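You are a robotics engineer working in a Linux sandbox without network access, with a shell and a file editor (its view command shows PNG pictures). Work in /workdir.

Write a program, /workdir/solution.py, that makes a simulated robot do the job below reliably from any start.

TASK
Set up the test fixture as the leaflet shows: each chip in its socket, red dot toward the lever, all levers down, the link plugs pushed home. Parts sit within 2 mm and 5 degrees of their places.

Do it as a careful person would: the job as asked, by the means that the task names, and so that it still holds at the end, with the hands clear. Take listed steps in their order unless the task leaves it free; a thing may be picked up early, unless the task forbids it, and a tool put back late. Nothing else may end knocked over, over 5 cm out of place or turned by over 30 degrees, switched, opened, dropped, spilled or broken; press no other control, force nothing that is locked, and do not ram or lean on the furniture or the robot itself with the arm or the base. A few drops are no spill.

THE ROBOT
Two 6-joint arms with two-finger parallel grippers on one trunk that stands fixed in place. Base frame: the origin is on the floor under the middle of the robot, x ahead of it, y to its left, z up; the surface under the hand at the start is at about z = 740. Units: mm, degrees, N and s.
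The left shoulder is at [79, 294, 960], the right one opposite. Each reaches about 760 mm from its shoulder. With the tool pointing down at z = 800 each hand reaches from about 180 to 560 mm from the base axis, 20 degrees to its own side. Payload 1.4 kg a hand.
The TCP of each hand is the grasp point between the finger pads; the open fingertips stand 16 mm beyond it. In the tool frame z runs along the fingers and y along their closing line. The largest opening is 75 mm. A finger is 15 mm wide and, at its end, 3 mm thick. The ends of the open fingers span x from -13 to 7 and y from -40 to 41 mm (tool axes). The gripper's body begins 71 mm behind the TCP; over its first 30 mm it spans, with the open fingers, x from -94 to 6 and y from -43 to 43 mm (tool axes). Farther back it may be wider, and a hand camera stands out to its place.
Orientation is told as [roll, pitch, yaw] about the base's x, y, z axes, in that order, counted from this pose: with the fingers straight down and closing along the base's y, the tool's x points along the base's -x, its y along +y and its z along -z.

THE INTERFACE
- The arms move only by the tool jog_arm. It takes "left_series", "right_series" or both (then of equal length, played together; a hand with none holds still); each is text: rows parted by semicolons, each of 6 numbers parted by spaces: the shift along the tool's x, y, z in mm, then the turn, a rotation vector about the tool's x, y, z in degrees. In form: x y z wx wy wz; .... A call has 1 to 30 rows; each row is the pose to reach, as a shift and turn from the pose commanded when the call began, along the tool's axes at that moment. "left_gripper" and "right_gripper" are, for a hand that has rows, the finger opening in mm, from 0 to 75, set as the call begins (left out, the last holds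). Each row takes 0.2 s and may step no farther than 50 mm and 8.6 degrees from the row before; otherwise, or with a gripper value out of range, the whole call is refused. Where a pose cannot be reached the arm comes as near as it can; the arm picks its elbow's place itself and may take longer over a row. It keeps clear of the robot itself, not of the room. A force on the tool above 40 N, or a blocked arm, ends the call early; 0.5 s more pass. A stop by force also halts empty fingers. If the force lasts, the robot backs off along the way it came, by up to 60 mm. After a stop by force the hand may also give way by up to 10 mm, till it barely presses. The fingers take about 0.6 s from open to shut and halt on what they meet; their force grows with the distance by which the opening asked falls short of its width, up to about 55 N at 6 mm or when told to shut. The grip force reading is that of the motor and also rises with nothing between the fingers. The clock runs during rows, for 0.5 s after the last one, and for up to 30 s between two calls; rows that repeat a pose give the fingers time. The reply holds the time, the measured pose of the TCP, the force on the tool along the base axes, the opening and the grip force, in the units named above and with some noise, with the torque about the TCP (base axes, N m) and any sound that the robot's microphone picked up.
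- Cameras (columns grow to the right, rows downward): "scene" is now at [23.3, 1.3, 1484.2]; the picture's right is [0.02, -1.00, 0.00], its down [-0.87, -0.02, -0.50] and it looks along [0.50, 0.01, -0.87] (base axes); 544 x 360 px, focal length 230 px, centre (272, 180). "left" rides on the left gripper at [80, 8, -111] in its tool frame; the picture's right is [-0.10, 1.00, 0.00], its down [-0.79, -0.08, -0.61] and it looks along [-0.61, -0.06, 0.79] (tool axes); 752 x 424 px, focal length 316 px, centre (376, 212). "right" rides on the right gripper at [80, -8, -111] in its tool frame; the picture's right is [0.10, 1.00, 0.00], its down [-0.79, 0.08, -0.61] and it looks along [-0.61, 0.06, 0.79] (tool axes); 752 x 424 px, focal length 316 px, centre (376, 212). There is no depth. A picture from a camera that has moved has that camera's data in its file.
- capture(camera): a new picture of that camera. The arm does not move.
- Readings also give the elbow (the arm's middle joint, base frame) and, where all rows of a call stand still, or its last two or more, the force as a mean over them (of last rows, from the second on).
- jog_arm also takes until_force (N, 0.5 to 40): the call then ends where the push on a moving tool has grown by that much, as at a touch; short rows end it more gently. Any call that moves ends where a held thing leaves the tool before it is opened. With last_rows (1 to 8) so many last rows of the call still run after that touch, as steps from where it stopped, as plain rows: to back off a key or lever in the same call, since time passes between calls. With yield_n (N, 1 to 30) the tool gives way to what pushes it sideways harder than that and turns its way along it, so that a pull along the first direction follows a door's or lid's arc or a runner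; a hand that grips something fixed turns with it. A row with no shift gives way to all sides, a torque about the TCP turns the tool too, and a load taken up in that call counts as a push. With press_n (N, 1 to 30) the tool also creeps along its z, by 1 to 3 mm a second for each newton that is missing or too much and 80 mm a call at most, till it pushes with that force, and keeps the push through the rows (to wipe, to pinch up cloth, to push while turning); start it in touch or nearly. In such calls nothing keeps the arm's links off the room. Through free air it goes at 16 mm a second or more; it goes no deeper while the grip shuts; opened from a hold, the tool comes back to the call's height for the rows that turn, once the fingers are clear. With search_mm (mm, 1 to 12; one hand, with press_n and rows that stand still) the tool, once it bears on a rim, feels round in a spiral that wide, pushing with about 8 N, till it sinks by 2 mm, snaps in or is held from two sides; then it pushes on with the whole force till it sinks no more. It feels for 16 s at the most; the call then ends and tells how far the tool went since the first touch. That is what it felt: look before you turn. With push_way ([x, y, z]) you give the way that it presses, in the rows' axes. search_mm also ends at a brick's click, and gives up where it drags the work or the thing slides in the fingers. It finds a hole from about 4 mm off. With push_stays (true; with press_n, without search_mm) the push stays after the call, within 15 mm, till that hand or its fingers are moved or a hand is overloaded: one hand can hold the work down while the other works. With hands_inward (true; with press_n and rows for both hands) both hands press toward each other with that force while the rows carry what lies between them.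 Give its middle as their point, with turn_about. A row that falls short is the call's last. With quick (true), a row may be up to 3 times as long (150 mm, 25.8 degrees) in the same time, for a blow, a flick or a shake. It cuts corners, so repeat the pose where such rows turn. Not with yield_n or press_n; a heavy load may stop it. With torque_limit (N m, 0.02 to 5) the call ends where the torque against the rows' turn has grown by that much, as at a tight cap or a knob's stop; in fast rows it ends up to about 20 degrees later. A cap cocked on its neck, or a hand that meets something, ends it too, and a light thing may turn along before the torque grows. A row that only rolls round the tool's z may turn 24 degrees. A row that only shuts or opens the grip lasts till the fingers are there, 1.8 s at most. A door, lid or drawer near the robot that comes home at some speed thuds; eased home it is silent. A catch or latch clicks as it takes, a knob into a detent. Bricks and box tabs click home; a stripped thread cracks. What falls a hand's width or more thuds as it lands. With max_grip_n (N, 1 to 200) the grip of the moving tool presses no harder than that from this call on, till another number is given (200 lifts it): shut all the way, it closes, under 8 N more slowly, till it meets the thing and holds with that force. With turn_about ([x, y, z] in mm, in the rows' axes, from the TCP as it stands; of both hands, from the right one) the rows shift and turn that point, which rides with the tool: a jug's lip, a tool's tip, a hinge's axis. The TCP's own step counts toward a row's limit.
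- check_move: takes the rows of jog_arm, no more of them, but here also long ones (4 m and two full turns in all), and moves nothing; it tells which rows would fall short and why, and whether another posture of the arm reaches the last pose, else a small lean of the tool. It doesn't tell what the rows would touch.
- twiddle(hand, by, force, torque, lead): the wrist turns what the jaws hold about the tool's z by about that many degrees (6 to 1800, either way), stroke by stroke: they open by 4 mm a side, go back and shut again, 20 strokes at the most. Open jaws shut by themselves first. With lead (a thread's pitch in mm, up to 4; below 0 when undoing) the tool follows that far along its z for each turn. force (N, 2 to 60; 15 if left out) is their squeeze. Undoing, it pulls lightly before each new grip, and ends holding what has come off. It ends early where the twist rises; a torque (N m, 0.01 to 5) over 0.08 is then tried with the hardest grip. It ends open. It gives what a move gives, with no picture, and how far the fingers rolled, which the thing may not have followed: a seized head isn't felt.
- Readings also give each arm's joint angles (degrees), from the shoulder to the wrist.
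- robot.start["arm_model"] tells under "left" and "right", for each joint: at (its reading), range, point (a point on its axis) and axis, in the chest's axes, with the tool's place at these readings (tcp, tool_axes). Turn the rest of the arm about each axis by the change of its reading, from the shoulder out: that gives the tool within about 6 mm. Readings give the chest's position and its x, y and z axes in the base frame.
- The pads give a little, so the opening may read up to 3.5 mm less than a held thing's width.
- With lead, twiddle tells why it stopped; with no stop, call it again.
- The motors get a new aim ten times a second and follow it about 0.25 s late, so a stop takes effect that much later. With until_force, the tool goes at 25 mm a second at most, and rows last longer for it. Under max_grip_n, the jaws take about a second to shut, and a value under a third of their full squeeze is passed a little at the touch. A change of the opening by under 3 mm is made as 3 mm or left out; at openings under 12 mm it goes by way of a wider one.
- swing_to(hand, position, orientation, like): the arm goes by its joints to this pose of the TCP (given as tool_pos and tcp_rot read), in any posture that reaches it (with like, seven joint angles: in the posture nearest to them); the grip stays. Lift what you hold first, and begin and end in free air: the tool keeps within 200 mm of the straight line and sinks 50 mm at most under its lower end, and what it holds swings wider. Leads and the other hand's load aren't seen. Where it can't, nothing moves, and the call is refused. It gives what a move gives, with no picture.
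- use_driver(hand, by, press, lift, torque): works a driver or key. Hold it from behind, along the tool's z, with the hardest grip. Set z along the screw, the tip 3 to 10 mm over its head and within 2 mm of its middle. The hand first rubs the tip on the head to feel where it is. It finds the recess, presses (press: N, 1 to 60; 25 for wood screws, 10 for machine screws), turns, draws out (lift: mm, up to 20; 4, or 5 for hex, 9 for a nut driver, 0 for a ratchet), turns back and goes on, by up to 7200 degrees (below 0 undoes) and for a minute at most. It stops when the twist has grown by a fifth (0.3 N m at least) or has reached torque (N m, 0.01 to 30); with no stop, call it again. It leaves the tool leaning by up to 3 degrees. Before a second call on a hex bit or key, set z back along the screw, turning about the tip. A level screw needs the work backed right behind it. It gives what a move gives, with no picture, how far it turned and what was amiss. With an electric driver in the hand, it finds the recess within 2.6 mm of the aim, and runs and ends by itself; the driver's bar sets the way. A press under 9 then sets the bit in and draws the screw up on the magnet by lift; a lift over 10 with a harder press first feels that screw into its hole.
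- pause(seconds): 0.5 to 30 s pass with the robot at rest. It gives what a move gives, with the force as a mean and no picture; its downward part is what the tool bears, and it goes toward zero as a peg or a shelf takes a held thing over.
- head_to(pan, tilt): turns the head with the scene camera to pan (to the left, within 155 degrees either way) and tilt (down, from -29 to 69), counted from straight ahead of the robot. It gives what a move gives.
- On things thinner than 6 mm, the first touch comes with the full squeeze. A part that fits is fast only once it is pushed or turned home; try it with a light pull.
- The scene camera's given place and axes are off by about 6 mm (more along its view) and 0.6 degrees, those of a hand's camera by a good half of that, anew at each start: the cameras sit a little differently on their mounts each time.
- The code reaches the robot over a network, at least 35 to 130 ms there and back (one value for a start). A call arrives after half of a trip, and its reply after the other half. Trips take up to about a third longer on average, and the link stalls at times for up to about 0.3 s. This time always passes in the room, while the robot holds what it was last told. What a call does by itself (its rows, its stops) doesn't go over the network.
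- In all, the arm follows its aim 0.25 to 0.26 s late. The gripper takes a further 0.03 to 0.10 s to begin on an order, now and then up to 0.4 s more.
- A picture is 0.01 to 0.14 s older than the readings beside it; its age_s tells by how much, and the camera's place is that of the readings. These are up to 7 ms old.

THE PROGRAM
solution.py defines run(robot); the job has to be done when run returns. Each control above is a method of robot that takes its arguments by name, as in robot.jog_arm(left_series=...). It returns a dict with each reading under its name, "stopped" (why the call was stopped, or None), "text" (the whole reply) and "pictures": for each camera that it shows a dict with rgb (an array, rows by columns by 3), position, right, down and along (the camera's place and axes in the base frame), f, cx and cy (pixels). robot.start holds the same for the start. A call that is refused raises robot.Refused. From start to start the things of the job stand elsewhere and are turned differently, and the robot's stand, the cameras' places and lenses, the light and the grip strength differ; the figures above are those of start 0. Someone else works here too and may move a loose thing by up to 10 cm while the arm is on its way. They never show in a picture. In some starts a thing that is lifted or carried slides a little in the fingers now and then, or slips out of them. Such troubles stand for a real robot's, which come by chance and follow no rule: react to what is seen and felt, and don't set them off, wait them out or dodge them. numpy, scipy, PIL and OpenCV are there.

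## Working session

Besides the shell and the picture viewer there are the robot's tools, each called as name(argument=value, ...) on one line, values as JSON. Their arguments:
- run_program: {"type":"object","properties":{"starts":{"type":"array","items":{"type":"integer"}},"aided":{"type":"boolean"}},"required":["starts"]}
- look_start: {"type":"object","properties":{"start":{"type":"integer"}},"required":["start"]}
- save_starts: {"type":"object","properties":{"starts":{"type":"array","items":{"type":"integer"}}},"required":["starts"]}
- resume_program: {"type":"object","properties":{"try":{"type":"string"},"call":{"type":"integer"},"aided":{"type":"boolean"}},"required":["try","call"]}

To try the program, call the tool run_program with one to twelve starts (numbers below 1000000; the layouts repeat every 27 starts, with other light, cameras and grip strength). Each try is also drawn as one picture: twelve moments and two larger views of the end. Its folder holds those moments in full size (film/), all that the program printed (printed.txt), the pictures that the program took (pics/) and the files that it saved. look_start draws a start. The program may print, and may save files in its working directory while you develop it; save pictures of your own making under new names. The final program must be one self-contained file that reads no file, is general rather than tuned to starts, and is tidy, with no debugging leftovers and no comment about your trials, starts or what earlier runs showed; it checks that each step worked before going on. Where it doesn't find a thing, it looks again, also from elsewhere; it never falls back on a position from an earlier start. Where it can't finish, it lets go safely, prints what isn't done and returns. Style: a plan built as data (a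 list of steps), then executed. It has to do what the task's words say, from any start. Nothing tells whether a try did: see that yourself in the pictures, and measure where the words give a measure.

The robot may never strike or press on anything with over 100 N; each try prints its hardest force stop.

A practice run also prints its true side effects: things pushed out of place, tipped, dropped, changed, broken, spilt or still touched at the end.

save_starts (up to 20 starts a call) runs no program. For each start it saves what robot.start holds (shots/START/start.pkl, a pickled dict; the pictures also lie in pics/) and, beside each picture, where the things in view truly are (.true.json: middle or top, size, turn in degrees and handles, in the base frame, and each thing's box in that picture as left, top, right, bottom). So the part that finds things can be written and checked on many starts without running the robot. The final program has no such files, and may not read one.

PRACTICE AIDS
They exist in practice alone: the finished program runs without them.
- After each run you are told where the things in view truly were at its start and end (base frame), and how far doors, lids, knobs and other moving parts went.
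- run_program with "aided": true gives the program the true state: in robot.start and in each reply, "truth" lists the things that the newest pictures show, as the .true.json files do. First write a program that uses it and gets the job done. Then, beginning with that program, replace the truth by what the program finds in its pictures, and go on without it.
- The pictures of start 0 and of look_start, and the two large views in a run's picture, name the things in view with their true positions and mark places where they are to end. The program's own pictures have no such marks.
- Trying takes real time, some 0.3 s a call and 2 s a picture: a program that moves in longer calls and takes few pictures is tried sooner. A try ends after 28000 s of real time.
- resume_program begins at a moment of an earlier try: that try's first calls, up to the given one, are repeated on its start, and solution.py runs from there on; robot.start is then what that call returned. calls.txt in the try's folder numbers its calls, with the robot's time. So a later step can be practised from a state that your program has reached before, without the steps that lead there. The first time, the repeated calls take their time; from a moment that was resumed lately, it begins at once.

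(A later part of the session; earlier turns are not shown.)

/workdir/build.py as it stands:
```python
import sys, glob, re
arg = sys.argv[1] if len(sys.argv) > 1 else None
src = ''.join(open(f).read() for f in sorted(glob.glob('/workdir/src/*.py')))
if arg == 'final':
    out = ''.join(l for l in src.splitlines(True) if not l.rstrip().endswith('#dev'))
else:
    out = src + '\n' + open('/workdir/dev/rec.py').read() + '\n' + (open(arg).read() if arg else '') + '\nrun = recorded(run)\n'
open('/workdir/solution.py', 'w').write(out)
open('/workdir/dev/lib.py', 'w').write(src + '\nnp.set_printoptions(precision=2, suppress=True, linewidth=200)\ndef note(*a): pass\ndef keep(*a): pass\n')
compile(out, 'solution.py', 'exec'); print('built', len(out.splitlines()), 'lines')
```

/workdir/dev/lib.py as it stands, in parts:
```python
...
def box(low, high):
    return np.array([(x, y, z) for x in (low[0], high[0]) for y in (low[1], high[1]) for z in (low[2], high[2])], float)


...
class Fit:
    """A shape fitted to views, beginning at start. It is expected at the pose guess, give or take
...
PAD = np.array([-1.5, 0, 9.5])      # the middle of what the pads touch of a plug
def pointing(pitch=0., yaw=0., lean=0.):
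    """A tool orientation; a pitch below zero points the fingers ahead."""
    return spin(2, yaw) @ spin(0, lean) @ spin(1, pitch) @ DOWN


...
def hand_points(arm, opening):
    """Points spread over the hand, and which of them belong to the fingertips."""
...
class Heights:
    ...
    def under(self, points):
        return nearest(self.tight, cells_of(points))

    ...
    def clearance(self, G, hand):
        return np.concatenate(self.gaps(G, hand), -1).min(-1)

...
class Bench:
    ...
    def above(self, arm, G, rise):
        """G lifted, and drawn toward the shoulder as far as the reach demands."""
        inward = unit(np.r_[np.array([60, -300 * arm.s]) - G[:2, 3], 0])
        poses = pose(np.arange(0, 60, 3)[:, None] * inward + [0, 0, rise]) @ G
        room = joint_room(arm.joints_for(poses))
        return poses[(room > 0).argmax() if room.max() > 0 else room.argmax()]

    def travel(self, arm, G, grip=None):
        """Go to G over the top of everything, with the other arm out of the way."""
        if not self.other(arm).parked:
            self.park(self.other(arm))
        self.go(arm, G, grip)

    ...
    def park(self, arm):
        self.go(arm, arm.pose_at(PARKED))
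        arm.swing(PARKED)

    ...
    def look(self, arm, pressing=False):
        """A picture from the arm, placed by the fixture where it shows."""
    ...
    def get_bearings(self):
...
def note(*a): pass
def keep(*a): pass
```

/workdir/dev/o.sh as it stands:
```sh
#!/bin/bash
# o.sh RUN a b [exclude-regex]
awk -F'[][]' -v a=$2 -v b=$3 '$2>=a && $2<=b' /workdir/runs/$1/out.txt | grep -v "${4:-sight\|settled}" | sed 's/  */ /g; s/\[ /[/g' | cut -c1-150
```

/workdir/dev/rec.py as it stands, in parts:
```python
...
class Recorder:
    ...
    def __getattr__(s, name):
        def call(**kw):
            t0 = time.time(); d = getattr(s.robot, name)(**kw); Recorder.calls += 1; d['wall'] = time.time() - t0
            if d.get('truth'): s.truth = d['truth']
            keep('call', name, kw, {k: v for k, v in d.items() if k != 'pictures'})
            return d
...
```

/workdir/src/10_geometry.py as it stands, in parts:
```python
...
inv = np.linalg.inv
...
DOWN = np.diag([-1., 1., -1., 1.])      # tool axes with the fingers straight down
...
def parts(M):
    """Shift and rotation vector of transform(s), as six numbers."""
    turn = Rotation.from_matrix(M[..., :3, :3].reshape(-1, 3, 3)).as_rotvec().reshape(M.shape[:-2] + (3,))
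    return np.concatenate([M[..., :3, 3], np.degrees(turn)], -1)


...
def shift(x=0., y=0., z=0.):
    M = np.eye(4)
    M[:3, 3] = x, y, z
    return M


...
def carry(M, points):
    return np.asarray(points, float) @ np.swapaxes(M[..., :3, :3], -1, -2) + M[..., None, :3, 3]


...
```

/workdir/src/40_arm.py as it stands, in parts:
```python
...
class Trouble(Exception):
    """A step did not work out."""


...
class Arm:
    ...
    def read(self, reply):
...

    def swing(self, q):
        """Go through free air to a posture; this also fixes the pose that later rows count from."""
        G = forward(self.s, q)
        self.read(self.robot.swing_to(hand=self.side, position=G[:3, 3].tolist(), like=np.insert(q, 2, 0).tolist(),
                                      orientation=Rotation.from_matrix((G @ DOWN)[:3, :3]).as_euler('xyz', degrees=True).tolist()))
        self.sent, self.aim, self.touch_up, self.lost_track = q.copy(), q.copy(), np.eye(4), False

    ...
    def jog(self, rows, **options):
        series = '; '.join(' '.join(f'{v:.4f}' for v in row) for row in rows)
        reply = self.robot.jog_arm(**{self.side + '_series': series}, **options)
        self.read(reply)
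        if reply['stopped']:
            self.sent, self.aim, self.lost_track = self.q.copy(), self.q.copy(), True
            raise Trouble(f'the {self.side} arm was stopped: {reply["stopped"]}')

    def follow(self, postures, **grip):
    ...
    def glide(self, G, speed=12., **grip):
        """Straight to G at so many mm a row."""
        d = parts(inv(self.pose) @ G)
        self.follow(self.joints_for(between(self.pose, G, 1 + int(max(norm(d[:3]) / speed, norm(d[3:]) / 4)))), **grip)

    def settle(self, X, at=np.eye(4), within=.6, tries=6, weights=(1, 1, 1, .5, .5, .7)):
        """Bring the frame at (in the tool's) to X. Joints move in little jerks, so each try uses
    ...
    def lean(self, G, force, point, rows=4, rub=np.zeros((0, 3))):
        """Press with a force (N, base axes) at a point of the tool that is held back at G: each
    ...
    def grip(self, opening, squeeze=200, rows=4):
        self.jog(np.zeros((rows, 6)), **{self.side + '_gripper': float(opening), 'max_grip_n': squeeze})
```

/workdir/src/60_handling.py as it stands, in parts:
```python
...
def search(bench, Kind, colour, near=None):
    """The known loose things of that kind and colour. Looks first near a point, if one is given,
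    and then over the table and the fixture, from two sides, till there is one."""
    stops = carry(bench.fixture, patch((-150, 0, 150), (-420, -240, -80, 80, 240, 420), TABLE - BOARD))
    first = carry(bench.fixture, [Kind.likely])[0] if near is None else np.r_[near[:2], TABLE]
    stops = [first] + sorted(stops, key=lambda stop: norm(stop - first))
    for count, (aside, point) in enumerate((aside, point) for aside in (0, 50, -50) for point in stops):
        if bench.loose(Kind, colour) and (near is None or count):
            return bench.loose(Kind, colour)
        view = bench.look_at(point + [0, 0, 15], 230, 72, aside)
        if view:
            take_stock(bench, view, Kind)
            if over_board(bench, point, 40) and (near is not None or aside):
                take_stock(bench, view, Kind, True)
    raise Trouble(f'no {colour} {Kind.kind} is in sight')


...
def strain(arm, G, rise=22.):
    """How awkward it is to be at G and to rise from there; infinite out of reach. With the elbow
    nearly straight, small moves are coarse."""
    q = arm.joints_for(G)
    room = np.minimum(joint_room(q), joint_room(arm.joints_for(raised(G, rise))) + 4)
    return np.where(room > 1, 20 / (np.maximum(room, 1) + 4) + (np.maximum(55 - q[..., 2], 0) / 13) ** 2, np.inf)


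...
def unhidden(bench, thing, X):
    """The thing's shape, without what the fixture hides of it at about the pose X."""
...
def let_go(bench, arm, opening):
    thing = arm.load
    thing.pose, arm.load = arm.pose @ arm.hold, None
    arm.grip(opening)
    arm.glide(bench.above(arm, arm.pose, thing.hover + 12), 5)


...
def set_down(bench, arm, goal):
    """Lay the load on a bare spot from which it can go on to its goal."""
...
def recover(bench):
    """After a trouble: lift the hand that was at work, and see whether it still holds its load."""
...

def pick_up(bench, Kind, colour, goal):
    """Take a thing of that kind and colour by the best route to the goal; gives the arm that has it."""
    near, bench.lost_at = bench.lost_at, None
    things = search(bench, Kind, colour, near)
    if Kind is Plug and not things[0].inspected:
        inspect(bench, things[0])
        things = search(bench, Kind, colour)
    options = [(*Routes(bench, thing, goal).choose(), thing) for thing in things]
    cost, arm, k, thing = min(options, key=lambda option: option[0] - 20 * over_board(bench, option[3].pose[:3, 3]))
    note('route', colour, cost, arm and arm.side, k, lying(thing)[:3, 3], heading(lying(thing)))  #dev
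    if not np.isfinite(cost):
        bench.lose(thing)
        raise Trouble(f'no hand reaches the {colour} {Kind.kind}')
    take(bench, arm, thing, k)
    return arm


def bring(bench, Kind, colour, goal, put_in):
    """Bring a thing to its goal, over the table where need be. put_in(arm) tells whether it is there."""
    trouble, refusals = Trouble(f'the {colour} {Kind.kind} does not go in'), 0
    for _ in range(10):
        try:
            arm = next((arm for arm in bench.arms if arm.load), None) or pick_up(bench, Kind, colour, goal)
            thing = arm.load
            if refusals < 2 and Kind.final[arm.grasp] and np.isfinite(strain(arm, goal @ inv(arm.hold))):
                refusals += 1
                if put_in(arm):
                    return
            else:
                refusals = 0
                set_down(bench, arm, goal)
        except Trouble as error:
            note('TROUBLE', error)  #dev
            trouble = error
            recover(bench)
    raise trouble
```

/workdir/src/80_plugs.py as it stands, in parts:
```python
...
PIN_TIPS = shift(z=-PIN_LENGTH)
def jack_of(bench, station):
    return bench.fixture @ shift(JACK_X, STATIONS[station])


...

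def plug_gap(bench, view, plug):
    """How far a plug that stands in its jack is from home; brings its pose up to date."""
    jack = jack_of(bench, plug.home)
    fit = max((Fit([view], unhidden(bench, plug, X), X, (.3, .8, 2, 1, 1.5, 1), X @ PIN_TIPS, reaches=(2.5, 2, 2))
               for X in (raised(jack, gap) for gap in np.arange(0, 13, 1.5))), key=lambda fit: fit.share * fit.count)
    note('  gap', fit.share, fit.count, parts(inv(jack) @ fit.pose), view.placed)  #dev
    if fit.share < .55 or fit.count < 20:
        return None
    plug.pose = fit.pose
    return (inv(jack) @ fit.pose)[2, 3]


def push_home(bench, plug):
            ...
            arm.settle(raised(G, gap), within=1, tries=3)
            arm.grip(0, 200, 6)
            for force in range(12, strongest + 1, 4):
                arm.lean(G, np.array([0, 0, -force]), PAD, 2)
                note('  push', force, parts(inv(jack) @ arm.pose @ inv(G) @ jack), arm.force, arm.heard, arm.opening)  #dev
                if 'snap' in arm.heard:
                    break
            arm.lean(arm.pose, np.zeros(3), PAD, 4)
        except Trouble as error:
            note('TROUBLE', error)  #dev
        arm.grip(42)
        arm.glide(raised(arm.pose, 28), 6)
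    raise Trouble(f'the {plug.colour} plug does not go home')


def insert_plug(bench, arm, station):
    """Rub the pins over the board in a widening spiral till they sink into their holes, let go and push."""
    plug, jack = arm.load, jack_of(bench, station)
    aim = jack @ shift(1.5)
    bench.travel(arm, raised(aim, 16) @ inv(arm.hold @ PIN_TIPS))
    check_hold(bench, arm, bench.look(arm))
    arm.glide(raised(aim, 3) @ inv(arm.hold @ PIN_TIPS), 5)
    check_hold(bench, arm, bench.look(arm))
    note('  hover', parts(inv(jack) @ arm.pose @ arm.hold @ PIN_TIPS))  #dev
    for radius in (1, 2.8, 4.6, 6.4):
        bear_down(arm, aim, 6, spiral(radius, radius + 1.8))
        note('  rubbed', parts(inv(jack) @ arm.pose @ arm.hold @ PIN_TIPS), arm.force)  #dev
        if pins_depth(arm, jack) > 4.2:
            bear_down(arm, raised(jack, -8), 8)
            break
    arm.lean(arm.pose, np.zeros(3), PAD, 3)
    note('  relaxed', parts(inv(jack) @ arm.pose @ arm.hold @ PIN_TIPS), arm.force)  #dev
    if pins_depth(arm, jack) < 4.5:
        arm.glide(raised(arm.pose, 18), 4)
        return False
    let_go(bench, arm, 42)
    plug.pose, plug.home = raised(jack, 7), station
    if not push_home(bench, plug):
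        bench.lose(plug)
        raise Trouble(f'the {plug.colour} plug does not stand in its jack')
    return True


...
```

```bash
cd /workdir && python3 - <<'E'
def sub(f,a,b):
    s=open(f).read(); assert s.count(a)==1,(f,a,s.count(a)); open(f,'w').write(s.replace(a,b))
f='/workdir/src/80_plugs.py'
s=open(f).read()
a=s.index('def plug_gap'); b=s.index('def insert_plug')
s=s[:a]+'''def plug_gap(bench, arm, plug, G):
    """How far a plug that stands in its jack is from home, seen from over the grasp G; None if it is not there."""
    jack = jack_of(bench, plug.home)
    for rise in (28, 45, 70):
        bench.travel(arm, bench.above(arm, G, rise), 42)
        view = bench.look(arm)
        fit = max((Fit([view], unhidden(bench, plug, X), X, (.3, .8, 2, 1, 1.5, 1), X @ PIN_TIPS, reaches=(2.5, 2, 2))
                   for X in (raised(jack, gap) for gap in np.arange(0, 13, 1.5))), key=lambda fit: fit.share * fit.count)
        note('  gap', fit.share, fit.count, parts(inv(jack) @ fit.pose), view.placed)  #dev
        if view.placed and fit.share > .6 and fit.count > 25:
            plug.pose = fit.pose
            return (inv(jack) @ fit.pose)[2, 3]
    return None


def push_home(bench, plug):
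    """Take a plug that stands in its jack with a steep hand, and bear on it harder and harder till it snaps."""
    options = [(arm, jack_of(bench, plug.home) @ shift(z=17) @ pointing(pitch) @ shift(*-PAD), abs(pitch + 20) / 6)
               for arm in bench.arms for pitch in range(-20, -41, -5)]
    arm, G, _ = min(options, key=lambda option: strain(*option[:2]) + option[2] + option[0].parked)
    gap, snapped = plug_gap(bench, arm, plug, G), False
    for strongest in (28, 32, 36, 36):
        if gap is None:
            return snapped
        try:
            arm.glide(raised(G, gap), 5)
            bench.look(arm)
            arm.settle(raised(G, gap), within=1, tries=3)
            arm.grip(0, 200, 6)
            for force in range(12, strongest + 1, 4):
                arm.lean(G, np.array([0, 0, -force]), PAD, 2)
                note('  push', force, parts(inv(G) @ arm.pose), arm.force, arm.heard, arm.opening)  #dev
                if 'snap' in arm.heard:
                    snapped = True
                    arm.lean(G, np.array([0, 0, -min(force + 10, 34)]), PAD, 3)
                    break
            arm.lean(arm.pose, np.zeros(3), PAD, 4)
        except Trouble as error:
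            note('TROUBLE', error)  #dev
        arm.grip(42)
        arm.glide(raised(arm.pose, 28), 6)
        gap = plug_gap(bench, arm, plug, G)
        if gap is not None and gap < .8:
            return True
    return snapped


'''+s[b:]
s=s.replace("plug does not stand in its jack","plug is not home in its jack")
open(f,'w').write(s)

f='/workdir/src/40_arm.py'
sub(f,'''    """A step did not work out."""
''','''    """Something did not work out."""


class Missing(Trouble):
    """A thing is nowhere to be seen."""
''')
sub(f,"""        self.read(self.robot.swing_to(hand=self.side, position=G[:3, 3].tolist(), like=np.insert(q, 2, 0).tolist(),
                                      orientation=Rotation.from_matrix((G @ DOWN)[:3, :3]).as_euler('xyz', degrees=True).tolist()))
""","""        self.order(self.robot.swing_to, hand=self.side, position=G[:3, 3].tolist(), like=np.insert(q, 2, 0).tolist(),
                   orientation=Rotation.from_matrix((G @ DOWN)[:3, :3]).as_euler('xyz', degrees=True).tolist())
""")
sub(f,"""        reply = self.robot.jog_arm(**{self.side + '_series': series}, **options)
        self.read(reply)
        if reply['stopped']:
            self.sent, self.aim, self.lost_track = self.q.copy(), self.q.copy(), True
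            raise Trouble(f'the {self.side} arm was stopped: {reply["stopped"]}')
""","""        self.order(self.robot.jog_arm, **{self.side + '_series': series}, **options)
""")
sub(f,"""    def swing(self, q):""","""    def order(self, control, **arguments):
        try:
            reply = control(**arguments)
        except self.robot.Refused as refusal:
            raise Trouble(f'the {self.side} arm refused: {refusal}')
        self.read(reply)
        if reply['stopped']:
            self.sent, self.aim, self.lost_track = self.q.copy(), self.q.copy(), True
            raise Trouble(f'the {self.side} arm was stopped: {reply["stopped"]}')

    def swing(self, q):""")

f='/workdir/src/60_handling.py'
sub(f,"raise Trouble(f'no {colour} {Kind.kind} is in sight')","raise Missing(f'no {colour} {Kind.kind} is in sight')")
sub(f,"""        except Trouble as error:
            note('TROUBLE', error)  #dev
            trouble = error
            recover(bench)
    raise trouble
""","""        except Missing:
            raise
        except Trouble as error:
            note('TROUBLE', error)  #dev
            trouble = error
            recover(bench)
    raise trouble
""")
sub(f,"for _ in range(10):","for _ in range(12):")
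sub(f,'''def pick_up(bench''','''def empty_hands(bench):
    """Lay whatever a hand still holds on the table, or else on what is right below it."""
    for arm in bench.arms:
        with suppress(Trouble):
            if arm.load:
                set_down(bench, arm, bench.fixture)
        with suppress(Trouble):
            if arm.load:
                corners, heights = carry(arm.pose @ arm.hold, box(*arm.load.bounds)), bench.heights(arm.load)
                arm.glide(raised(arm.pose, -min((corners[:, 2] - heights.under(corners)).min(),
                                                heights.clearance(arm.pose, hand_points(arm, arm.opening)))), 5)
                let_go(bench, arm, arm.opening + 12)


def pick_up(bench''')
f='/workdir/src/10_geometry.py'
s=open(f).read()
s='''"""Sets up the test fixture: six chips into their sockets, six levers down, four link plugs home.

The arms are soft and their readings are off, so every fine move is guided by the hand's own camera,
which places itself by the printed board and fits the parts' outlines. The plan is at the end of the file.
"""
from contextlib import suppress

'''+s
open(f,'w').write(s)
E
cat > src/90_plan.py <<'E'
# ---------------------------------------------------------------- the plan

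CHIPS = ('white', 'purple', 'grey', 'purple', 'white', 'grey')      # sockets 1 to 6, as on the leaflet
PLUGS = {0: 'red', 2: 'yellow', 3: 'blue', 5: 'white'}              # jacks A, C, D and F


def how_far_back(bench, colour):
    with suppress(Trouble):
        return (inv(bench.fixture) @ search(bench, Plug, colour)[0].pose)[0, 3]
    return -np.inf


def make_plan(bench):
    """Steps as (name, action, arguments, the step that it needs). The plugs that lie farthest back
    come first, as a plug in its jack is in the way of those behind the board."""
    chips = [(f'{colour} chip in socket {k + 1}', put_chip, (k, colour), None) for k, colour in enumerate(CHIPS)]
    levers = [(f'lever {k + 1} down', close_lever, (k,), chip[0]) for k, chip in enumerate(chips)]
    plugs = [(f'{colour} plug home in jack {"ABCDEF"[k]}', put_plug, (k, colour), None)
             for k, colour in sorted(PLUGS.items(), key=lambda item: -how_far_back(bench, item[1]))]
    return chips + levers + plugs


def run(robot):
    bench, undone = Bench(robot), []
    try:
        bench.get_bearings()
    except Trouble as error:
        print(f'Nothing is done: {error}')
        return
    keep('fixture', bench.fixture)  #dev
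    for name, action, arguments, needed in make_plan(bench):
        try:
            note('STEP', name)  #dev
            if needed in undone:
                raise Trouble(f'it needs the {needed}')
            action(bench, *arguments)
        except Trouble as error:
            print(f'Not done: {name} ({error})')
            undone.append(name)
            empty_hands(bench)
    for arm in bench.arms:
        with suppress(Trouble):
            bench.park(arm)
    if not undone:
        print('The fixture is set up.')
E
python3 build.py
```

```text
built 1769 lines
```

```bash
cd /workdir && python3 - <<'E'
s=open('dev/rec.py').read()
s=s.replace("            t0 = time.time();","            if Recorder.calls > 1150: raise RuntimeError('too many calls')\n            t0 = time.time();")
open('dev/rec.py','w').write(s)
E
python3 build.py; rm -f runs/022*/log.pkl runs/01[0-6]*/log.pkl
```

```text
built 1770 lines
```

run_program(starts=[54,55,76,79])

```text
start 54: the program ran to its end; ended at 1247 s after 745 calls; force stops 0; side effects: none; picture: runs/023_start54/film.png
truly, at the start (base frame, mm): white chip middle [497.0, 237.0, 755.0], turned -101.0 degrees; purple chip middle [428.0, 300.0, 755.0], turned 79.0 degrees; grey chip middle [488.0, 190.0, 755.0], turned -101.0 degrees; purple chip middle [409.0, 206.0, 755.0], turned -101.0 degrees; white chip middle [419.0, 253.0, 755.0], turned 79.0 degrees; grey chip middle [507.0, 285.0, 755.0], turned -101.0 degrees; red link plug middle [368.0, -70.0, 746.0], turned -13.0 degrees; yellow link plug middle [343.0, -196.0, 746.0], turned -134.0 degrees; white link plug middle [572.0, -446.0, 746.0], turned 28.0 degrees; socket four lever middle [454.0, -82.0, 801.0], turned to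 0.0 degrees (shut 90.0, open 0.0); socket five lever middle [454.0, -131.0, 801.0], turned to 0.0 degrees (shut 90.0, open 0.0); socket three lever middle [454.0, -31.0, 801.0], turned to 0.0 degrees (shut 90.0, open 0.0); socket six lever middle [454.0, -181.0, 801.0], turned to 0.0 degrees (shut 90.0, open 0.0); socket two lever middle [454.0, 19.0, 801.0], turned to 0.0 degrees (shut 90.0, open 0.0); socket one lever middle [454.0, 69.0, 801.0], turned to 0.0 degrees (shut 90.0, open 0.0); chip rest middle [458.0, 245.0, 748.0], turned -101.0 degrees
truly, at the end (base frame, mm): white chip middle [485.0, -145.0, 785.0], turned -90.0 degrees; purple chip middle [484.0, 5.0, 785.0], turned -90.0 degrees; grey chip middle [484.0, -45.0, 785.0], turned -90.0 degrees; purple chip middle [484.0, -95.0, 785.0], turned -90.0 degrees; white chip middle [484.0, 55.0, 785.0], turned -90.0 degrees; grey chip middle [484.0, -195.0, 785.0], turned -90.0 degrees; red link plug middle [565.0, 55.0, 779.0], turned 90.0 degrees; yellow link plug middle [565.0, -45.0, 779.0], turned 90.0 degrees; blue link plug middle [565.0, -95.0, 779.0], turned 90.0 degrees; white link plug middle [565.0, -195.0, 779.0], turned 90.0 degrees; plug holder middle [490.0, -350.0, 751.0], turned -90.0 degrees; socket six lever middle [434.0, -181.0, 782.0], turned to 88.0 degrees (shut 90.0, open 0.0); chip rest middle [458.0, 245.0, 748.0], turned -101.0 degrees; socket five lever middle [434.0, -131.0, 781.0], turned to 90.0 degrees (shut 90.0, open 0.0); socket four lever middle [434.0, -82.0, 781.0], turned to 90.0 degrees (shut 90.0, open 0.0)
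truly, parts that move: socket four lever turns from 90 (shut) to 0 (open) degrees: 0 at the start, 0 to 90 on the way, 90 at the end; socket five lever turns from 90 (shut) to 0 (open) degrees: 0 at the start, 0 to 90 on the way, 90 at the end; socket three lever turns from 90 (shut) to 0 (open) degrees: 0 at the start, 0 to 86.2 on the way, 86.2 at the end; socket six lever turns from 90 (shut) to 0 (open) degrees: 0 at the start, 0 to 88 on the way, 88 at the end; socket two lever turns from 90 (shut) to 0 (open) degrees: 0 at the start, 0 to 90 on the way, 90 at the end; socket one lever turns from 90 (shut) to 0 (open) degrees: 0 at the start, 0 to 88.3 on the way, 88.3 at the end
The fixture is set up.

start 55: the program ran to its end; ended at 2839 s after 1151 calls; force stops 1, the hardest at 129 N; side effects: none; picture: runs/023_start55/film.png
truly, at the start (base frame, mm): white chip middle [493.0, 313.0, 755.0], turned -92.0 degrees; purple chip middle [415.0, 363.0, 755.0], turned 88.0 degrees; grey chip middle [491.0, 265.0, 755.0], turned -92.0 degrees; purple chip middle [411.0, 268.0, 755.0], turned -92.0 degrees; white chip middle [413.0, 315.0, 755.0], turned 88.0 degrees; grey chip middle [495.0, 361.0, 755.0], turned -92.0 degrees; red link plug middle [629.0, 48.0, 746.0], turned -40.0 degrees; yellow link plug middle [528.0, -332.0, 746.0], turned -174.0 degrees; blue link plug middle [558.0, -190.0, 746.0], turned 27.0 degrees; white link plug middle [384.0, -103.0, 746.0], turned 159.0 degrees; socket six lever middle [454.0, -81.0, 801.0], turned to 0.0 degrees (shut 90.0, open 0.0); socket five lever middle [454.0, -31.0, 801.0], turned to 0.0 degrees (shut 90.0, open 0.0); socket four lever middle [454.0, 19.0, 801.0],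 turned to 0.0 degrees (shut 90.0, open 0.0); socket three lever middle [454.0, 69.0, 801.0], turned to 0.0 degrees (shut 90.0, open 0.0); socket two lever middle [454.0, 119.0, 801.0], turned to 0.0 degrees (shut 90.0, open 0.0); socket one lever middle [454.0, 169.0, 801.0], turned to 0.0 degrees (shut 90.0, open 0.0)
truly, at the end (base frame, mm): white chip middle [484.0, -45.0, 785.0], turned -90.0 degrees; purple chip middle [484.0, 6.0, 785.0], turned -90.0 degrees; grey chip middle [484.0, -95.0, 785.0], turned -90.0 degrees; purple chip middle [484.0, 105.0, 785.0], turned -90.0 degrees; white chip middle [485.0, 155.0, 785.0], turned -90.0 degrees; grey chip middle [484.0, 55.0, 785.0], turned -91.0 degrees; red link plug middle [629.0, 48.0, 746.0], turned -40.0 degrees; yellow link plug middle [528.0, -332.0, 746.0], turned -174.0 degrees; blue link plug middle [558.0, -190.0, 746.0], turned 27.0 degrees; white link plug middle [384.0, -103.0, 746.0], turned 159.0 degrees; socket two lever middle [434.0, 119.0, 781.0], turned to 90.0 degrees (shut 90.0, open 0.0); socket three lever middle [434.0, 69.0, 781.0], turned to 89.4 degrees (shut 90.0, open 0.0); socket four lever middle [434.0, 19.0, 782.0], turned to 85.7 degrees (shut 90.0, open 0.0); socket one lever middle [434.0, 169.0, 781.0], turned to 90.0 degrees (shut 90.0, open 0.0); socket five lever middle [434.0, -31.0, 782.0], turned to 88.3 degrees (shut 90.0, open 0.0); plug holder middle [490.0, -250.0, 751.0], turned -90.0 degrees
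truly, parts that move: socket six lever turns from 90 (shut) to 0 (open) degrees: 0 at the start, 0 to 90 on the way, 90 at the end; socket five lever turns from 90 (shut) to 0 (open) degrees: 0 at the start, 0 to 88.4 on the way, 88.3 at the end; socket four lever turns from 90 (shut) to 0 (open) degrees: 0 at the start, 0 to 85.7 on the way, 85.7 at the end; socket three lever turns from 90 (shut) to 0 (open) degrees: 0 at the start, 0 to 89.4 on the way, 89.4 at the end; socket two lever turns from 90 (shut) to 0 (open) degrees: 0 at the start, 0 to 90 on the way, 90 at the end; socket one lever turns from 90 (shut) to 0 (open) degrees: 0 at the start, 0 to 90 on the way, 90 at the end
^^^^^^^^^^^^^^^^^^^^^
  File "solution.py", line 705, in order
    reply = control(**arguments)
  File "solution.py", line 1744, in call
    if Recorder.calls > 1150: raise RuntimeError('too many calls')
                              ^^^^^^^^^^^^^^^^^^^^^^^^^^^^^^^^^^^^
RuntimeError: too many calls

start 76: the program ran to its end; ended at 1661 s after 1045 calls; force stops 0; side effects: none; picture: runs/023_start76/film.png
truly, at the start (base frame, mm): white chip middle [448.0, 255.0, 755.0], turned -96.0 degrees; purple chip middle [373.0, 311.0, 755.0], turned 84.0 degrees; grey chip middle [443.0, 207.0, 755.0], turned -96.0 degrees; purple chip middle [363.0, 215.0, 755.0], turned -96.0 degrees; white chip middle [368.0, 263.0, 755.0], turned 84.0 degrees; grey chip middle [452.0, 303.0, 755.0], turned -96.0 degrees; red link plug middle [622.0, -301.0, 746.0], turned 104.0 degrees; yellow link plug middle [644.0, -188.0, 746.0], turned 26.0 degrees; blue link plug middle [671.0, 0.0, 746.0], turned -98.0 degrees; white link plug middle [699.0, -422.0, 746.0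], turned -168.0 degrees; chip rest middle [408.0, 259.0, 748.0], turned -96.0 degrees; socket one lever middle [454.0, 69.0, 801.0], turned to 0.0 degrees (shut 90.0, open 0.0); socket two lever middle [454.0, 19.0, 801.0], turned to 0.0 degrees (shut 90.0, open 0.0); socket three lever middle [454.0, -31.0, 801.0], turned to 0.0 degrees (shut 90.0, open 0.0); plug holder middle [490.0, -350.0, 751.0], turned -90.0 degrees; socket six lever middle [454.0, -181.0, 801.0], turned to 0.0 degrees (shut 90.0, open 0.0)
truly, at the end (base frame, mm): white chip middle [485.0, -145.0, 785.0], turned -90.0 degrees; purple chip middle [485.0, -95.0, 785.0], turned -90.0 degrees; grey chip middle [484.0, -45.0, 785.0], turned -90.0 degrees; purple chip middle [484.0, 5.0, 785.0], turned -91.0 degrees; white chip middle [368.0, 263.0, 755.0], turned 84.0 degrees; grey chip middle [484.0, -195.0, 785.0], turned -90.0 degrees; red link plug middle [565.0, 55.0, 779.0], turned 90.0 degrees; yellow link plug middle [565.0, -45.0, 779.0], turned 90.0 degrees; blue link plug middle [671.0, 0.0, 746.0], turned -98.0 degrees; white link plug middle [565.0, -195.0, 779.0], turned 90.0 degrees; plug holder middle [490.0, -350.0, 751.0], turned -90.0 degrees; chip rest middle [408.0, 259.0, 748.0], turned -96.0 degrees; socket six lever middle [434.0, -181.0, 781.0], turned to 90.0 degrees (shut 90.0, open 0.0); socket five lever middle [434.0, -131.0, 782.0], turned to 87.4 degrees (shut 90.0, open 0.0); socket four lever middle [434.0, -82.0, 781.0], turned to 89.6 degrees (shut 90.0, open 0.0)
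truly, parts that move: socket one lever turns from 90 (shut) to 0 (open) degrees: 0 at the start, 0 to 0 on the way, 0 at the end; socket two lever turns from 90 (shut) to 0 (open) degrees: 0 at the start, 0 to 90 on the way, 90 at the end; socket three lever turns from 90 (shut) to 0 (open) degrees: 0 at the start, 0 to 88 on the way, 87.9 at the end; socket six lever turns from 90 (shut) to 0 (open) degrees: 0 at the start, 0 to 90 on the way, 90 at the end; socket five lever turns from 90 (shut) to 0 (open) degrees: 0 at the start, 0 to 87.4 on the way, 87.4 at the end; socket four lever turns from 90 (shut) to 0 (open) degrees: 0 at the start, 0 to 89.6 on the way, 89.6 at the end
Not done: white chip in socket 1 (the left arm was stopped: stopped in row 6 (left hand): the held thing left the tool; the commanded pose is now the measured one)
Not done: lever 1 down (it needs the white chip in socket 1)
Not done: blue plug home in jack D (the blue plug is not where it was)

start 79: the program ran to its end; ended at 327 s after 155 calls; force stops 0; side effects: none; picture: runs/023_start79/film.png
truly, at the start (base frame, mm): white chip middle [191.0, 548.0, 755.0], turned -16.0 degrees; grey chip middle [237.0, 534.0, 755.0], turned -16.0 degrees; purple chip middle [214.0, 458.0, 755.0], turned -16.0 degrees; red link plug middle [324.0, 173.0, 746.0], turned 73.0 degrees; yellow link plug middle [663.0, 154.0, 747.0], turned -139.0 degrees; blue link plug middle [470.0, 431.0, 746.0], turned 122.0 degrees; white link plug middle [465.0, 85.0, 746.0], turned -106.0 degrees; socket one lever middle [273.0, 369.0, 801.0], turned to 0.0 degrees (shut 90.0, open 0.0); socket two lever middle [308.0, 334.0, 801.0], turned to 0.0 degrees (shut 90.0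, open 0.0); socket three lever middle [343.0, 299.0, 801.0], turned to 0.0 degrees (shut 90.0, open 0.0); socket four lever middle [379.0, 263.0, 801.0], turned to 0.0 degrees (shut 90.0, open 0.0); chip rest middle [179.0, 510.0, 748.0], turned -16.0 degrees; socket five lever middle [414.0, 228.0, 801.0], turned to 0.0 degrees (shut 90.0, open 0.0); plug holder middle [651.0, 100.0, 751.0], turned -56.0 degrees
truly, at the end (base frame, mm): white chip middle [303.0, 381.0, 785.0], turned -45.0 degrees; grey chip middle [237.0, 534.0, 755.0], turned -16.0 degrees; purple chip middle [214.0, 458.0, 755.0], turned -16.0 degrees; white chip middle [168.0, 471.0, 755.0], turned 164.0 degrees; grey chip middle [145.0, 561.0, 755.0], turned -16.0 degrees; red link plug middle [324.0, 173.0, 746.0], turned 73.0 degrees; yellow link plug middle [663.0, 154.0, 747.0], turned -139.0 degrees; blue link plug middle [470.0, 431.0, 746.0], turned 122.0 degrees; white link plug middle [465.0, 85.0, 746.0], turned -106.0 degrees; socket one lever middle [273.0, 369.0, 801.0], turned to 0.0 degrees (shut 90.0, open 0.0)
truly, parts that move: socket one lever turns from 90 (shut) to 0 (open) degrees: 0 at the start, 0 to 0 on the way, 0 at the end; socket two lever turns from 90 (shut) to 0 (open) degrees: 0 at the start, 0 to 0 on the way, 0 at the end; socket three lever turns from 90 (shut) to 0 (open) degrees: 0 at the start, 0 to 0 on the way, 0 at the end; socket four lever turns from 90 (shut) to 0 (open) degrees: 0 at the start, 0 to 0 on the way, 0 at the end; socket five lever turns from 90 (shut) to 0 (open) degrees: 0 at the start, 0 to 0 on the way, 0 at the end; socket six lever turns from 90 (shut) to 0 (open) degrees: 0 at the start, 0 to 0 on the way, 0 at the end
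Not done: purple chip in socket 2 (the left arm cannot reach that far)
Not done: grey chip in socket 3 (the left arm cannot reach that far)
Not done: purple chip in socket 4 (the left arm cannot reach that far)
Not done: white chip in socket 5 (the left arm cannot reach that far)
Not done: grey chip in socket 6 (the left arm cannot reach that far)
Not done: lever 1 down (lever 1 does not stay down)
Not done: lever 2 down (it needs the purple chip in socket 2)
Not done: lever 3 down (it needs the grey chip in socket 3)
Not done: lever 4 down (it needs the purple chip in socket 4)
Not done: lever 5 down (it needs the white chip in socket 5)
Not done: lever 6 down (it needs the grey chip in socket 6)
Not done: blue plug home in jack D (the left arm finds no clear way)
Not done: yellow plug home in jack C (the left arm finds no clear way)
Not done: white plug home in jack F (the left arm finds no clear way)
Not done: red plug home in jack A (the left arm finds no clear way)
```

```bash
cd /workdir; grep -n "STEP\|TROUBLE\|route\|stage" runs/023_start55/out.txt | sed 's/  */ /g; s/\[ /[/g' | cut -d: -f2- | cut -c1-170
```

```text
[100] STEP white chip in socket 1
[102] route white 104.2 left 9 [409.72 314.88 758.13] 177.83
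[113] stage 8.37 [340. 20. 748.] 60.0
[121] route white 2.16 left 1 [338.79 22.28 747.7 ] 60.0
[154] STEP purple chip in socket 2
[154] route purple 83.35 left 3 [407.67 266.96 759.15] -2.26
[185] STEP grey chip in socket 3
[185] route grey 84.99 left 3 [491.29 359.77 759.02] -2.15
[212] STEP purple chip in socket 4
[212] route purple 95.72 left 8 [411.49 362.91 758.73] 177.73
[221] stage 7.23 [340. 0. 748.] 90.0
[229] route purple 1.49 right 2 [338.38 1.1 748.11] 90.0
[259] STEP white chip in socket 5
[259] route white 117.69 left 3 [490.94 311.76 756.52] -2.26
[285] STEP grey chip in socket 6
[287] route grey 115.11 left 4 [488.8 263.21 756.86] -2.19
[331] STEP lever 1 down
[350] STEP lever 2 down
[372] STEP lever 3 down
[395] TROUBLE the left arm was stopped: stopped in row 4 (left hand): the force on the tool passed its limit at 129 N (the readings are from after the stop); the commande
[401] STEP lever 4 down
[438] STEP lever 5 down
[461] STEP lever 6 down
[487] STEP red plug home in jack A
[492] TROUBLE the red plug is not where it was
[571] TROUBLE the red plug is not where it was
[584] TROUBLE the red plug is not where it was
[660] TROUBLE the red plug is not where it was
[736] TROUBLE the red plug is not where it was
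[812] route red 29.93 left 284 [622.11 38.92 744.79] -130.51
[814] TROUBLE the red plug is not where it was
[939] TROUBLE the red plug is not where it was
[1063] TROUBLE the red plug is not where it was
[1142] TROUBLE the red plug is not where it was
```

```bash
cd /workdir && grep -n "STEP\|TROUBLE\|route\|stage" runs/023_start76/out.txt | sed 's/  */ /g; s/\[ /[/g' | cut -d: -f2- | cut -c1-130; dev/o.sh 023_start79 100 156 "sight\|STEP\|TROUBLE" | head -50; cat dev/jl.py
```

```text
[60] STEP white chip in socket 1
[64] route white 110.51 left 4 [445.24 259.75 757.05] -5.98
[103] route white 1.64 left 2 [478.54 59.05 790.57] -0.52
[116] TROUBLE the left arm was stopped: stopped in row 5 (left hand): the held thing left the tool; the commanded pose is now the 
[122] route white 11.45 left 2 [480.55 57.52 786.27] 0.78
[134] stage 7.22 [340. 0. 748.] -45.0
[135] TROUBLE the left arm was stopped: stopped in row 6 (left hand): the held thing left the tool; the commanded pose is now the 
[141] route white 11.4 left 2 [480.51 57.54 786.32] 0.82
[153] TROUBLE the left arm was stopped: stopped in row 6 (left hand): the held thing left the tool; the commanded pose is now the 
[159] route white 1.65 left 2 [480.33 57.61 786.45] 0.79
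[172] TROUBLE the left arm was stopped: stopped in row 6 (left hand): the held thing left the tool; the commanded pose is now the 
[178] route white 1.93 left 3 [480.46 57.57 786.4 ] 0.82
[190] stage 7.23 [340. -60. 748.] -45.0
[191] TROUBLE the left arm was stopped: stopped in row 8 (left hand): the held thing left the tool; the commanded pose is now the 
[197] route white 1.65 left 2 [479.92 57.81 786.44] 0.33
[210] TROUBLE the left arm was stopped: stopped in row 6 (left hand): the held thing left the tool; the commanded pose is now the 
[216] route white 1.65 left 2 [480.2 57.69 786.17] 0.39
[229] TROUBLE the left arm was stopped: stopped in row 7 (left hand): the held thing left the tool; the commanded pose is now the 
[235] route white 1.65 left 2 [480.07 57.77 786.27] 0.34
[247] stage 7.22 [340. 0. 748.] -45.0
[248] TROUBLE the left arm was stopped: stopped in row 6 (left hand): the held thing left the tool; the commanded pose is now the 
[254] route white 1.65 left 2 [480.29 57.64 786.07] 0.44
[282] TROUBLE the left arm was stopped: stopped in row 3 (left hand): the held thing left the tool; the commanded pose is now the 
[288] route white 1.65 left 2 [480.17 57.78 786.25] 0.42
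[301] TROUBLE the left arm was stopped: stopped in row 6 (left hand): the held thing left the tool; the commanded pose is now the 
[307] route white 1.65 left 2 [480.25 57.69 786.12] 0.44
[319] stage 7.22 [340. 0. 748.] -45.0
[320] TROUBLE the left arm was stopped: stopped in row 6 (left hand): the held thing left the tool; the commanded pose is now the 
[322] STEP purple chip in socket 2
[335] route purple 100.3 left 4 [360.62 220.38 757.82] -5.94
[360] STEP grey chip in socket 3
[360] route grey 105.65 left 4 [440.15 211.72 757.4 ] -5.89
[392] STEP purple chip in socket 4
[392] route purple 105.49 left 9 [370.74 316.37 757.92] 174.12
[403] stage 7.03 [340. -60. 748.] 90.0
[411] route purple 1.28 right 1 [339.85 -61.46 748.17] 89.88
[440] STEP white chip in socket 5
[440] route white 2.22 right 2 [477.97 59.06 787.98] -0.9
[452] TROUBLE the white chip is not in the hand
[457] route white 15.36 right 2 [478.71 60.44 787.45] -3.16
[491] route white 1.3 right 1 [475.02 -140.66 790.74] -0.35
[521] STEP grey chip in socket 6
[521] route grey 112.24 left 4 [450.98 308.34 757.37] -6.14
[532] stage 6.87 [340. -60. 748.] -15.0
[540] route grey 1.14 right 1 [338.88 -60.65 747.98] -14.93
[567] STEP lever 1 down
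[567] STEP lever 2 down
[588] STEP lever 3 down
[618] STEP lever 4 down
[652] TROUBLE the right arm was stopped: stopped in row 10 (right hand): the arm was blocked (hand on something outside); the comm
[671] STEP lever 5 down
[698] STEP lever 6 down
[725] STEP white plug home in jack F
[730] route white 12.77 right 316 [705.89 -414.34 747.76] 102.87
[747] stage 8.12 [340. -167. 746.5] -90.0
[755] TROUBLE the white plug is not where it was
[762] route white 2.34 right 0 [337.75 -179.8 745.01] -96.13
[801] STEP blue plug home in jack D
[805] TROUBLE the blue plug is not where it was
[812] TROUBLE the blue plug is not where it was
[821] TROUBLE the blue plug is not where it was
[828] route blue 76.63 right 365 [672.07 2.99 747.28] 172.48
[832] TROUBLE the blue plug is not where it was
[841] TROUBLE the blue plug is not where it was
[848] TROUBLE the blue plug is not where it was
[857] TROUBLE the blue plug is not where it was
[864] route blue 77.05 right 365 [672.24 4.3 747.31] 172.52
[866] TROUBLE the blue plug is not where it was
[875] TROUBLE the blue plug is not where it was
[882] route blue 67.03 right 364 [673.25 3.48 747.48] 172.38
[886] TROUBLE the blue plug is not where it was
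[896] TROUBLE the blue plug is not where it was
[903] route blue 82.46 right 364 [673.27 3.76 747.28] 171.59
[907] TROUBLE the blue plug is not where it was
[908] STEP yellow plug home in jack C
[922] route yellow 10.55 right 199 [641.81 -191.41 745.24] -63.26
[936] stage 7.71 [340. -193. 746.5] 90.0
[944] route yellow 1.82 right 0 [340.15 -178.53 745.77] 89.71
[978] STEP red plug home in jack A
[983] route red 8.69 right 150 [625.31 -292.7 745.23] 14.18
[994] stage 7.8 [340. -233. 746.5] 90.0
[1001] route red 1.85 right 0 [339.2 -219.85 746.34] 89.82
[103] again 1.0 83 [1.28 0.36 -0.14 0. -0.03 0.32] [204.16 548.33 758.86] False
[105] again 1.0 83 [0.17 0.39 -0.16 0.01 -0.06 0.08] [203.84 548.61 758.84] False
[109] settled 3 [0.72 0.92 1.33 0.28 -0.22 -0.01]
[111] gripped 15.2
[113] hold 1.0 45 [-0.11 0. 0. -0.06 -0.3 -0.07] 15.2 pad [-0.29 -0. 1.08] 9.29
[115] hold 1.0 45 [0.01 -0.02 0. -0.03 -0.07 -0.02] 15.2 pad [-0.29 0.02 1.09] 9.22
[117] hold 1.0 41 [-0.01 0.02 0. 0.01 0.05 0.01] 15.2 pad [-0.29 -0.02 1.08] 9.27
[117] over [-0.7 0.93 -1.61 0.17 0.32 -0.12]
[118] settled 1 [-0.04 -0.3 0.23 0.04 0.01 0.16]
[119] hold 1.0 41 [0. 0.02 0. 0.01 -0.01 0. ] 15.2 pad [-0.29 -0.02 1.09] 9.26
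[119] over [-0.02 0.48 -0.18 0.02 0.02 -0.15]
[121] hold 1.0 41 [-0.02 0.02 0. 0.01 -0.04 -0.02] 15.2 pad [-0.31 -0.02 1.08] 9.22
[121] down [-0.93 0.24 1.67 0.07 2.65 -0.08] [-1.2 0.6 5.3]
[123] hold 1.0 41 [0.01 0.02 0. 0.01 -0.08 -0.01] 15.2 pad [-0.31 -0.02 1.08] 9.14
[123] ahead [-0.75 0.21 1.63 0.07 2.93 -0.17] [-2.2 -1.9 2.9]
[128] seated 0.99 136 [-0.24 0.13 -0.06 0.24 -0.08 -0.17] [True, True]
[128] route purple 103.13 left 3 [226.32 457.56 757.82] 73.52
[130] again 1.0 83 [-0.22 0.74 0.18 0. 0. -0.13] [225.54 457.56 759.18] True
[132] again 1.0 83 [-0.02 -0.01 0.19 -0.01 0.01 -0.06] [225.54 457.54 759.19] True
[134] again 1.0 83 [0.14 0.1 0.17 0. 0.01 0.06] [225.49 457.7 759.17] True
[136] again 1.0 83 [0.03 -0.18 0.23 0. -0. -0.02] [225.66 457.68 759.23] True
[141] settled 3 [-5.32 -0.18 -22.33 0.57 1.73 -2.64]
[143] gripped 0.4
[147] route purple 118.88 left 7 [133.84 485.47 757.35] -106.6
[148] route purple 118.88 left 7 [133.84 485.47 757.35] -106.6
[148] route purple 118.88 left 7 [133.84 485.47 757.35] -106.6
[148] route purple 118.88 left 7 [133.84 485.47 757.35] -106.6
[148] route purple 118.88 left 7 [133.84 485.47 757.35] -106.6
[148] route purple 118.88 left 7 [133.84 485.47 757.35] -106.6
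[148] route purple 118.88 left 7 [133.84 485.47 757.35] -106.6
[148] route purple 118.88 left 7 [133.84 485.47 757.35] -106.6
[148] route purple 118.88 left 7 [133.84 485.47 757.35] -106.6
[148] route purple 118.88 left 7 [133.84 485.47 757.35] -106.6
[148] route grey 115.12 left 3 [249.77 535.29 756.76] 73.44
[148] route grey 115.12 left 3 [249.77 535.29 756.76] 73.44
[148] route grey 115.12 left 3 [249.77 535.29 756.76] 73.44
[148] route grey 115.12 left 3 [249.77 535.29 756.76] 73.44
[148] route grey 115.12 left 3 [249.77 535.29 756.76] 73.44
[148] route grey 115.12 left 3 [249.77 535.29 756.76] 73.44
[148] route grey 115.12 left 3 [249.77 535.29 756.76] 73.44
[148] route grey 115.12 left 3 [249.77 535.29 756.76] 73.44
[148] route grey 115.12 left 3 [249.77 535.29 756.76] 73.44
[148] route grey 115.12 left 3 [249.77 535.29 756.76] 73.44
[148] route grey 115.12 left 3 [249.77 535.29 756.76] 73.44
[148] route grey 115.12 left 3 [249.77 535.29 756.76] 73.44
[148] route purple 118.88 left 7 [133.84 485.47 757.35] -106.6
[148] route purple 118.88 left 7 [133.84 485.47 757.35] -106.6
[148] route purple 118.88 left 7 [133.84 485.47 757.35] -106.6
[148] route purple 118.88 left 7 [133.84 485.47 757.35] -106.6
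[148] route purple 118.88 left 7 [133.84 485.47 757.35] -106.6
import sys; sys.path.insert(0,'/workdir/dev')
from viz import *
run,a,b=sys.argv[1],int(sys.argv[2]),int(sys.argv[3]); cmd={}
for l in log(run):
    if l[1]!='call': continue
    n,_,name,kw,d=l
    if name=='swing_to':
        side=kw['hand']; cmd[side]=forward(SIDES[side],np.delete(kw['like'],2))
    elif name=='jog_arm':
        side='left' if 'left_series' in kw else 'right'; r=np.array([[float(x) for x in row.split()] for row in kw[side+'_series'].split(';')])
        cmd[side]=cmd[side]@pose(r[-1,:3],r[-1,3:])
        q=np.delete(d[side+'_joint angles'],2); c=backward(SIDES[side],cmd[side])
        if d['stopped']: cmd[side]=forward(SIDES[side],q)
        if a<=n<=b: print(n,side[0],len(r),'cmd',c,'lag',c-q,'pos',d[side+'_tool_pos'],'F',d[side+'_ft_force'],d['stopped'] or '')
```

```bash
cd /workdir && dev/o.sh 023_start55 372 440 "sight\|settled"; python3 dev/jl.py 023_start55 386 399 | sed 's/  */ /g; s/\[ /[/g' | cut -c1-210
```

```text
[372] lever 1 91.0 0.91 0.31
[372] STEP lever 3 down
[374] lever 2 0.0 0.88 0.22
[380] knob left -15 6.1
[381] turn 5.0 13.96 [-5.26 0.72 21.15] [3.5 -0.1 0.7]
[382] turn 5.0 14.86 [-5.61 0.7 21.16] [7.3 -1.4 3.4]
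[383] turn 7.0 17.99 [-6.79 1.08 20.9 ] [5. 0.8 4.1]
[384] turn 7.0 17.99 [-6.78 1.18 20.89] [7.8 -0.9 5.2]
[385] turn 9.0 19.85 [-7.59 1.36 21.04] [7.2 0.9 4.9]
[386] turn 11.0 20.97 [-8.11 1.88 21.16] [12.3 -0.6 7.6]
[387] turn 13.0 22.96 [-8.82 2.4 20.83] [11.1 1.5 8.5]
[388] turn 15.0 30.28 [-11.36 3.72 19.46] [13.9 0.4 10.2]
[389] turn 15.0 30.52 [-11.42 3.7 19.37] [11.5 -0.2 12. ]
[390] turn 17.0 32.67 [-12.14 4.22 18.94] [12.1 2. 13.7]
[391] turn 19.0 34.27 [-12.86 4.63 18.87] [13.3 2.9 16.4]
[392] turn 21.0 35.53 [-13.46 5.03 18.85] [16.3 1.6 19.2]
[393] turn 23.0 37.4 [-14.38 5.44 18.8 ] [15.7 1.2 21.4]
[394] turn 25.0 44.19 [-15.71 6.5 16.16] [17.4 1. 23.9]
[395] TROUBLE the left arm was stopped: stopped in row 4 (left hand): the force on the tool passed its limit at 129 N (the readings are from after the
[401] lever 2 91.0 0.9 0.33
[401] STEP lever 4 down
[403] lever 3 0.0 0.93 0.2
[409] knob left -15 6.3
[410] turn 5.0 12.39 [-4.39 0.61 19.98] [2.8 2.3 0.4]
[411] turn 5.0 12.59 [-4.35 0.59 19.5 ] [5.3 0.4 1.7]
[412] turn 7.0 14.29 [-4.88 0.69 19.15] [7.2 -0.5 3.3]
[413] turn 9.0 17.0 [-5.86 0.98 19.17] [9.3 -0.7 3.4]
[414] turn 11.0 19.47 [-6.67 1.59 18.86] [10.9 0.4 6.2]
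[415] turn 13.0 21.36 [-7.38 1.9 18.87] [12.3 -0.8 7.7]
[416] turn 15.0 33.47 [-11.52 3.31 17.42] [12.8 0.8 9.4]
[417] turn 15.0 40.17 [-14.01 3.16 16.6 ] [10.5 0.6 12.8]
[418] turn 15.0 43.02 [-14.87 3.44 15.94] [9.3 0.4 14.9]
[419] turn 17.0 89.67 [-31.03 2.85 0.18] [7.4 0.6 11.2]
[420] turn 17.0 100.67 [-27.79 1.51 -5.24] [1.7 -1.8 18.7]
[425] lever 3 86.0 0.87 0.24
[431] knob left -15 6.1
[432] turn 11.0 91.09 [-23.07 1.56 -0.44] [-2.1 1.3 12.7]
[433] turn 11.0 91.34 [-23.18 1.46 -0.54] [-2.2 -0.8 12.1]
[438] lever 3 87.0 0.9 0.29
[438] STEP lever 5 down
[440] lever 4 0.0 0.78 0.19
386 l 4 cmd [32.32 49.74 80.1 60.52 92.76 24.35] lag [1.92 2.94 3.6 11.72 -4.74 0.05] pos [444.7, 78.8, 812.1] F [12.3, -0.6, 7.6] 
387 l 4 cmd [32.63 50.31 80.86 62.56 91.94 24.37] lag [2.23 3.61 4.16 13.76 -5.66 0.07] pos [444.0, 79.3, 811.8] F [11.1, 1.5, 8.5] 
388 l 4 cmd [32.94 50.91 81.75 64.34 91.19 24.42] lag [2.54 4.51 4.25 15.84 -6.51 0.12] pos [441.5, 80.6, 810.5] F [13.9, 0.4, 10.2] 
389 l 4 cmd [32.9 50.98 82.79 62.46 91.76 24.57] lag [2.4 4.78 4.79 14.46 -6.14 0.07] pos [441.4, 80.6, 810.3] F [11.5, -0.2, 12.0] 
390 l 4 cmd [33.18 51.64 83.42 64.42 90.99 24.58] lag [2.58 5.54 5.22 16.42 -7.01 0.08] pos [440.7, 81.1, 809.9] F [12.1, 2.0, 13.7] 
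391 l 4 cmd [33.42 52.34 84.3 65.73 90.44 24.62] lag [2.82 6.24 6. 17.63 -7.66 0.12] pos [440.0, 81.5, 809.9] F [13.3, 2.9, 16.4] 
392 l 4 cmd [33.65 53.06 85.09 67.1 89.87 24.66] lag [2.95 7.06 6.59 19.1 -8.43 0.16] pos [439.4, 81.9, 809.9] F [16.3, 1.6, 19.2] 
393 l 4 cmd [33.87 53.78 85.84 68.51 89.3 24.68] lag [3.17 7.88 7.24 20.41 -9.1 0.08] pos [438.5, 82.3, 809.9] F [15.7, 1.2, 21.4] 
394 l 4 cmd [34.06 54.54 86.65 69.55 88.86 24.72] lag [3.36 8.44 7.75 21.55 -9.64 -0.08] pos [437.2, 83.3, 807.4] F [17.4, 1.0, 23.9] 
395 l 4 cmd [33.78 54.74 87.31 66.29 90.02 24.85] lag [2.18 6.94 6.51 19.99 -7.08 -0.95] pos [424.2, 77.4, 787.8] F [2.9, -2.9, 4.7] stopped in row 4 (left hand): the force on the tool passed its limit at 129 N
396 l 4 cmd [31.6 47.8 80.8 46.3 97.1 25.8] lag [0. 0.1 -0. -0.7 -0.1 0.1] pos [421.8, 79.9, 788.3] F [2.1, -1.5, 0.4] 
397 l 6 cmd [31.72 45.23 79.13 50.65 97.02 25.32] lag [0.02 -0.87 -0.97 -1.25 -0.08 0.12] pos [410.9, 85.9, 803.9] F [0.6, 0.3, -1.1] 
398 l 4 cmd [31.82 43.93 78.3 55.44 96.92 24.82] lag [0.02 -0.87 -0.7 -1.36 -0.18 0.12] pos [401.3, 91.3, 820.0] F [-0.8, 0.0, -1.3] 
```

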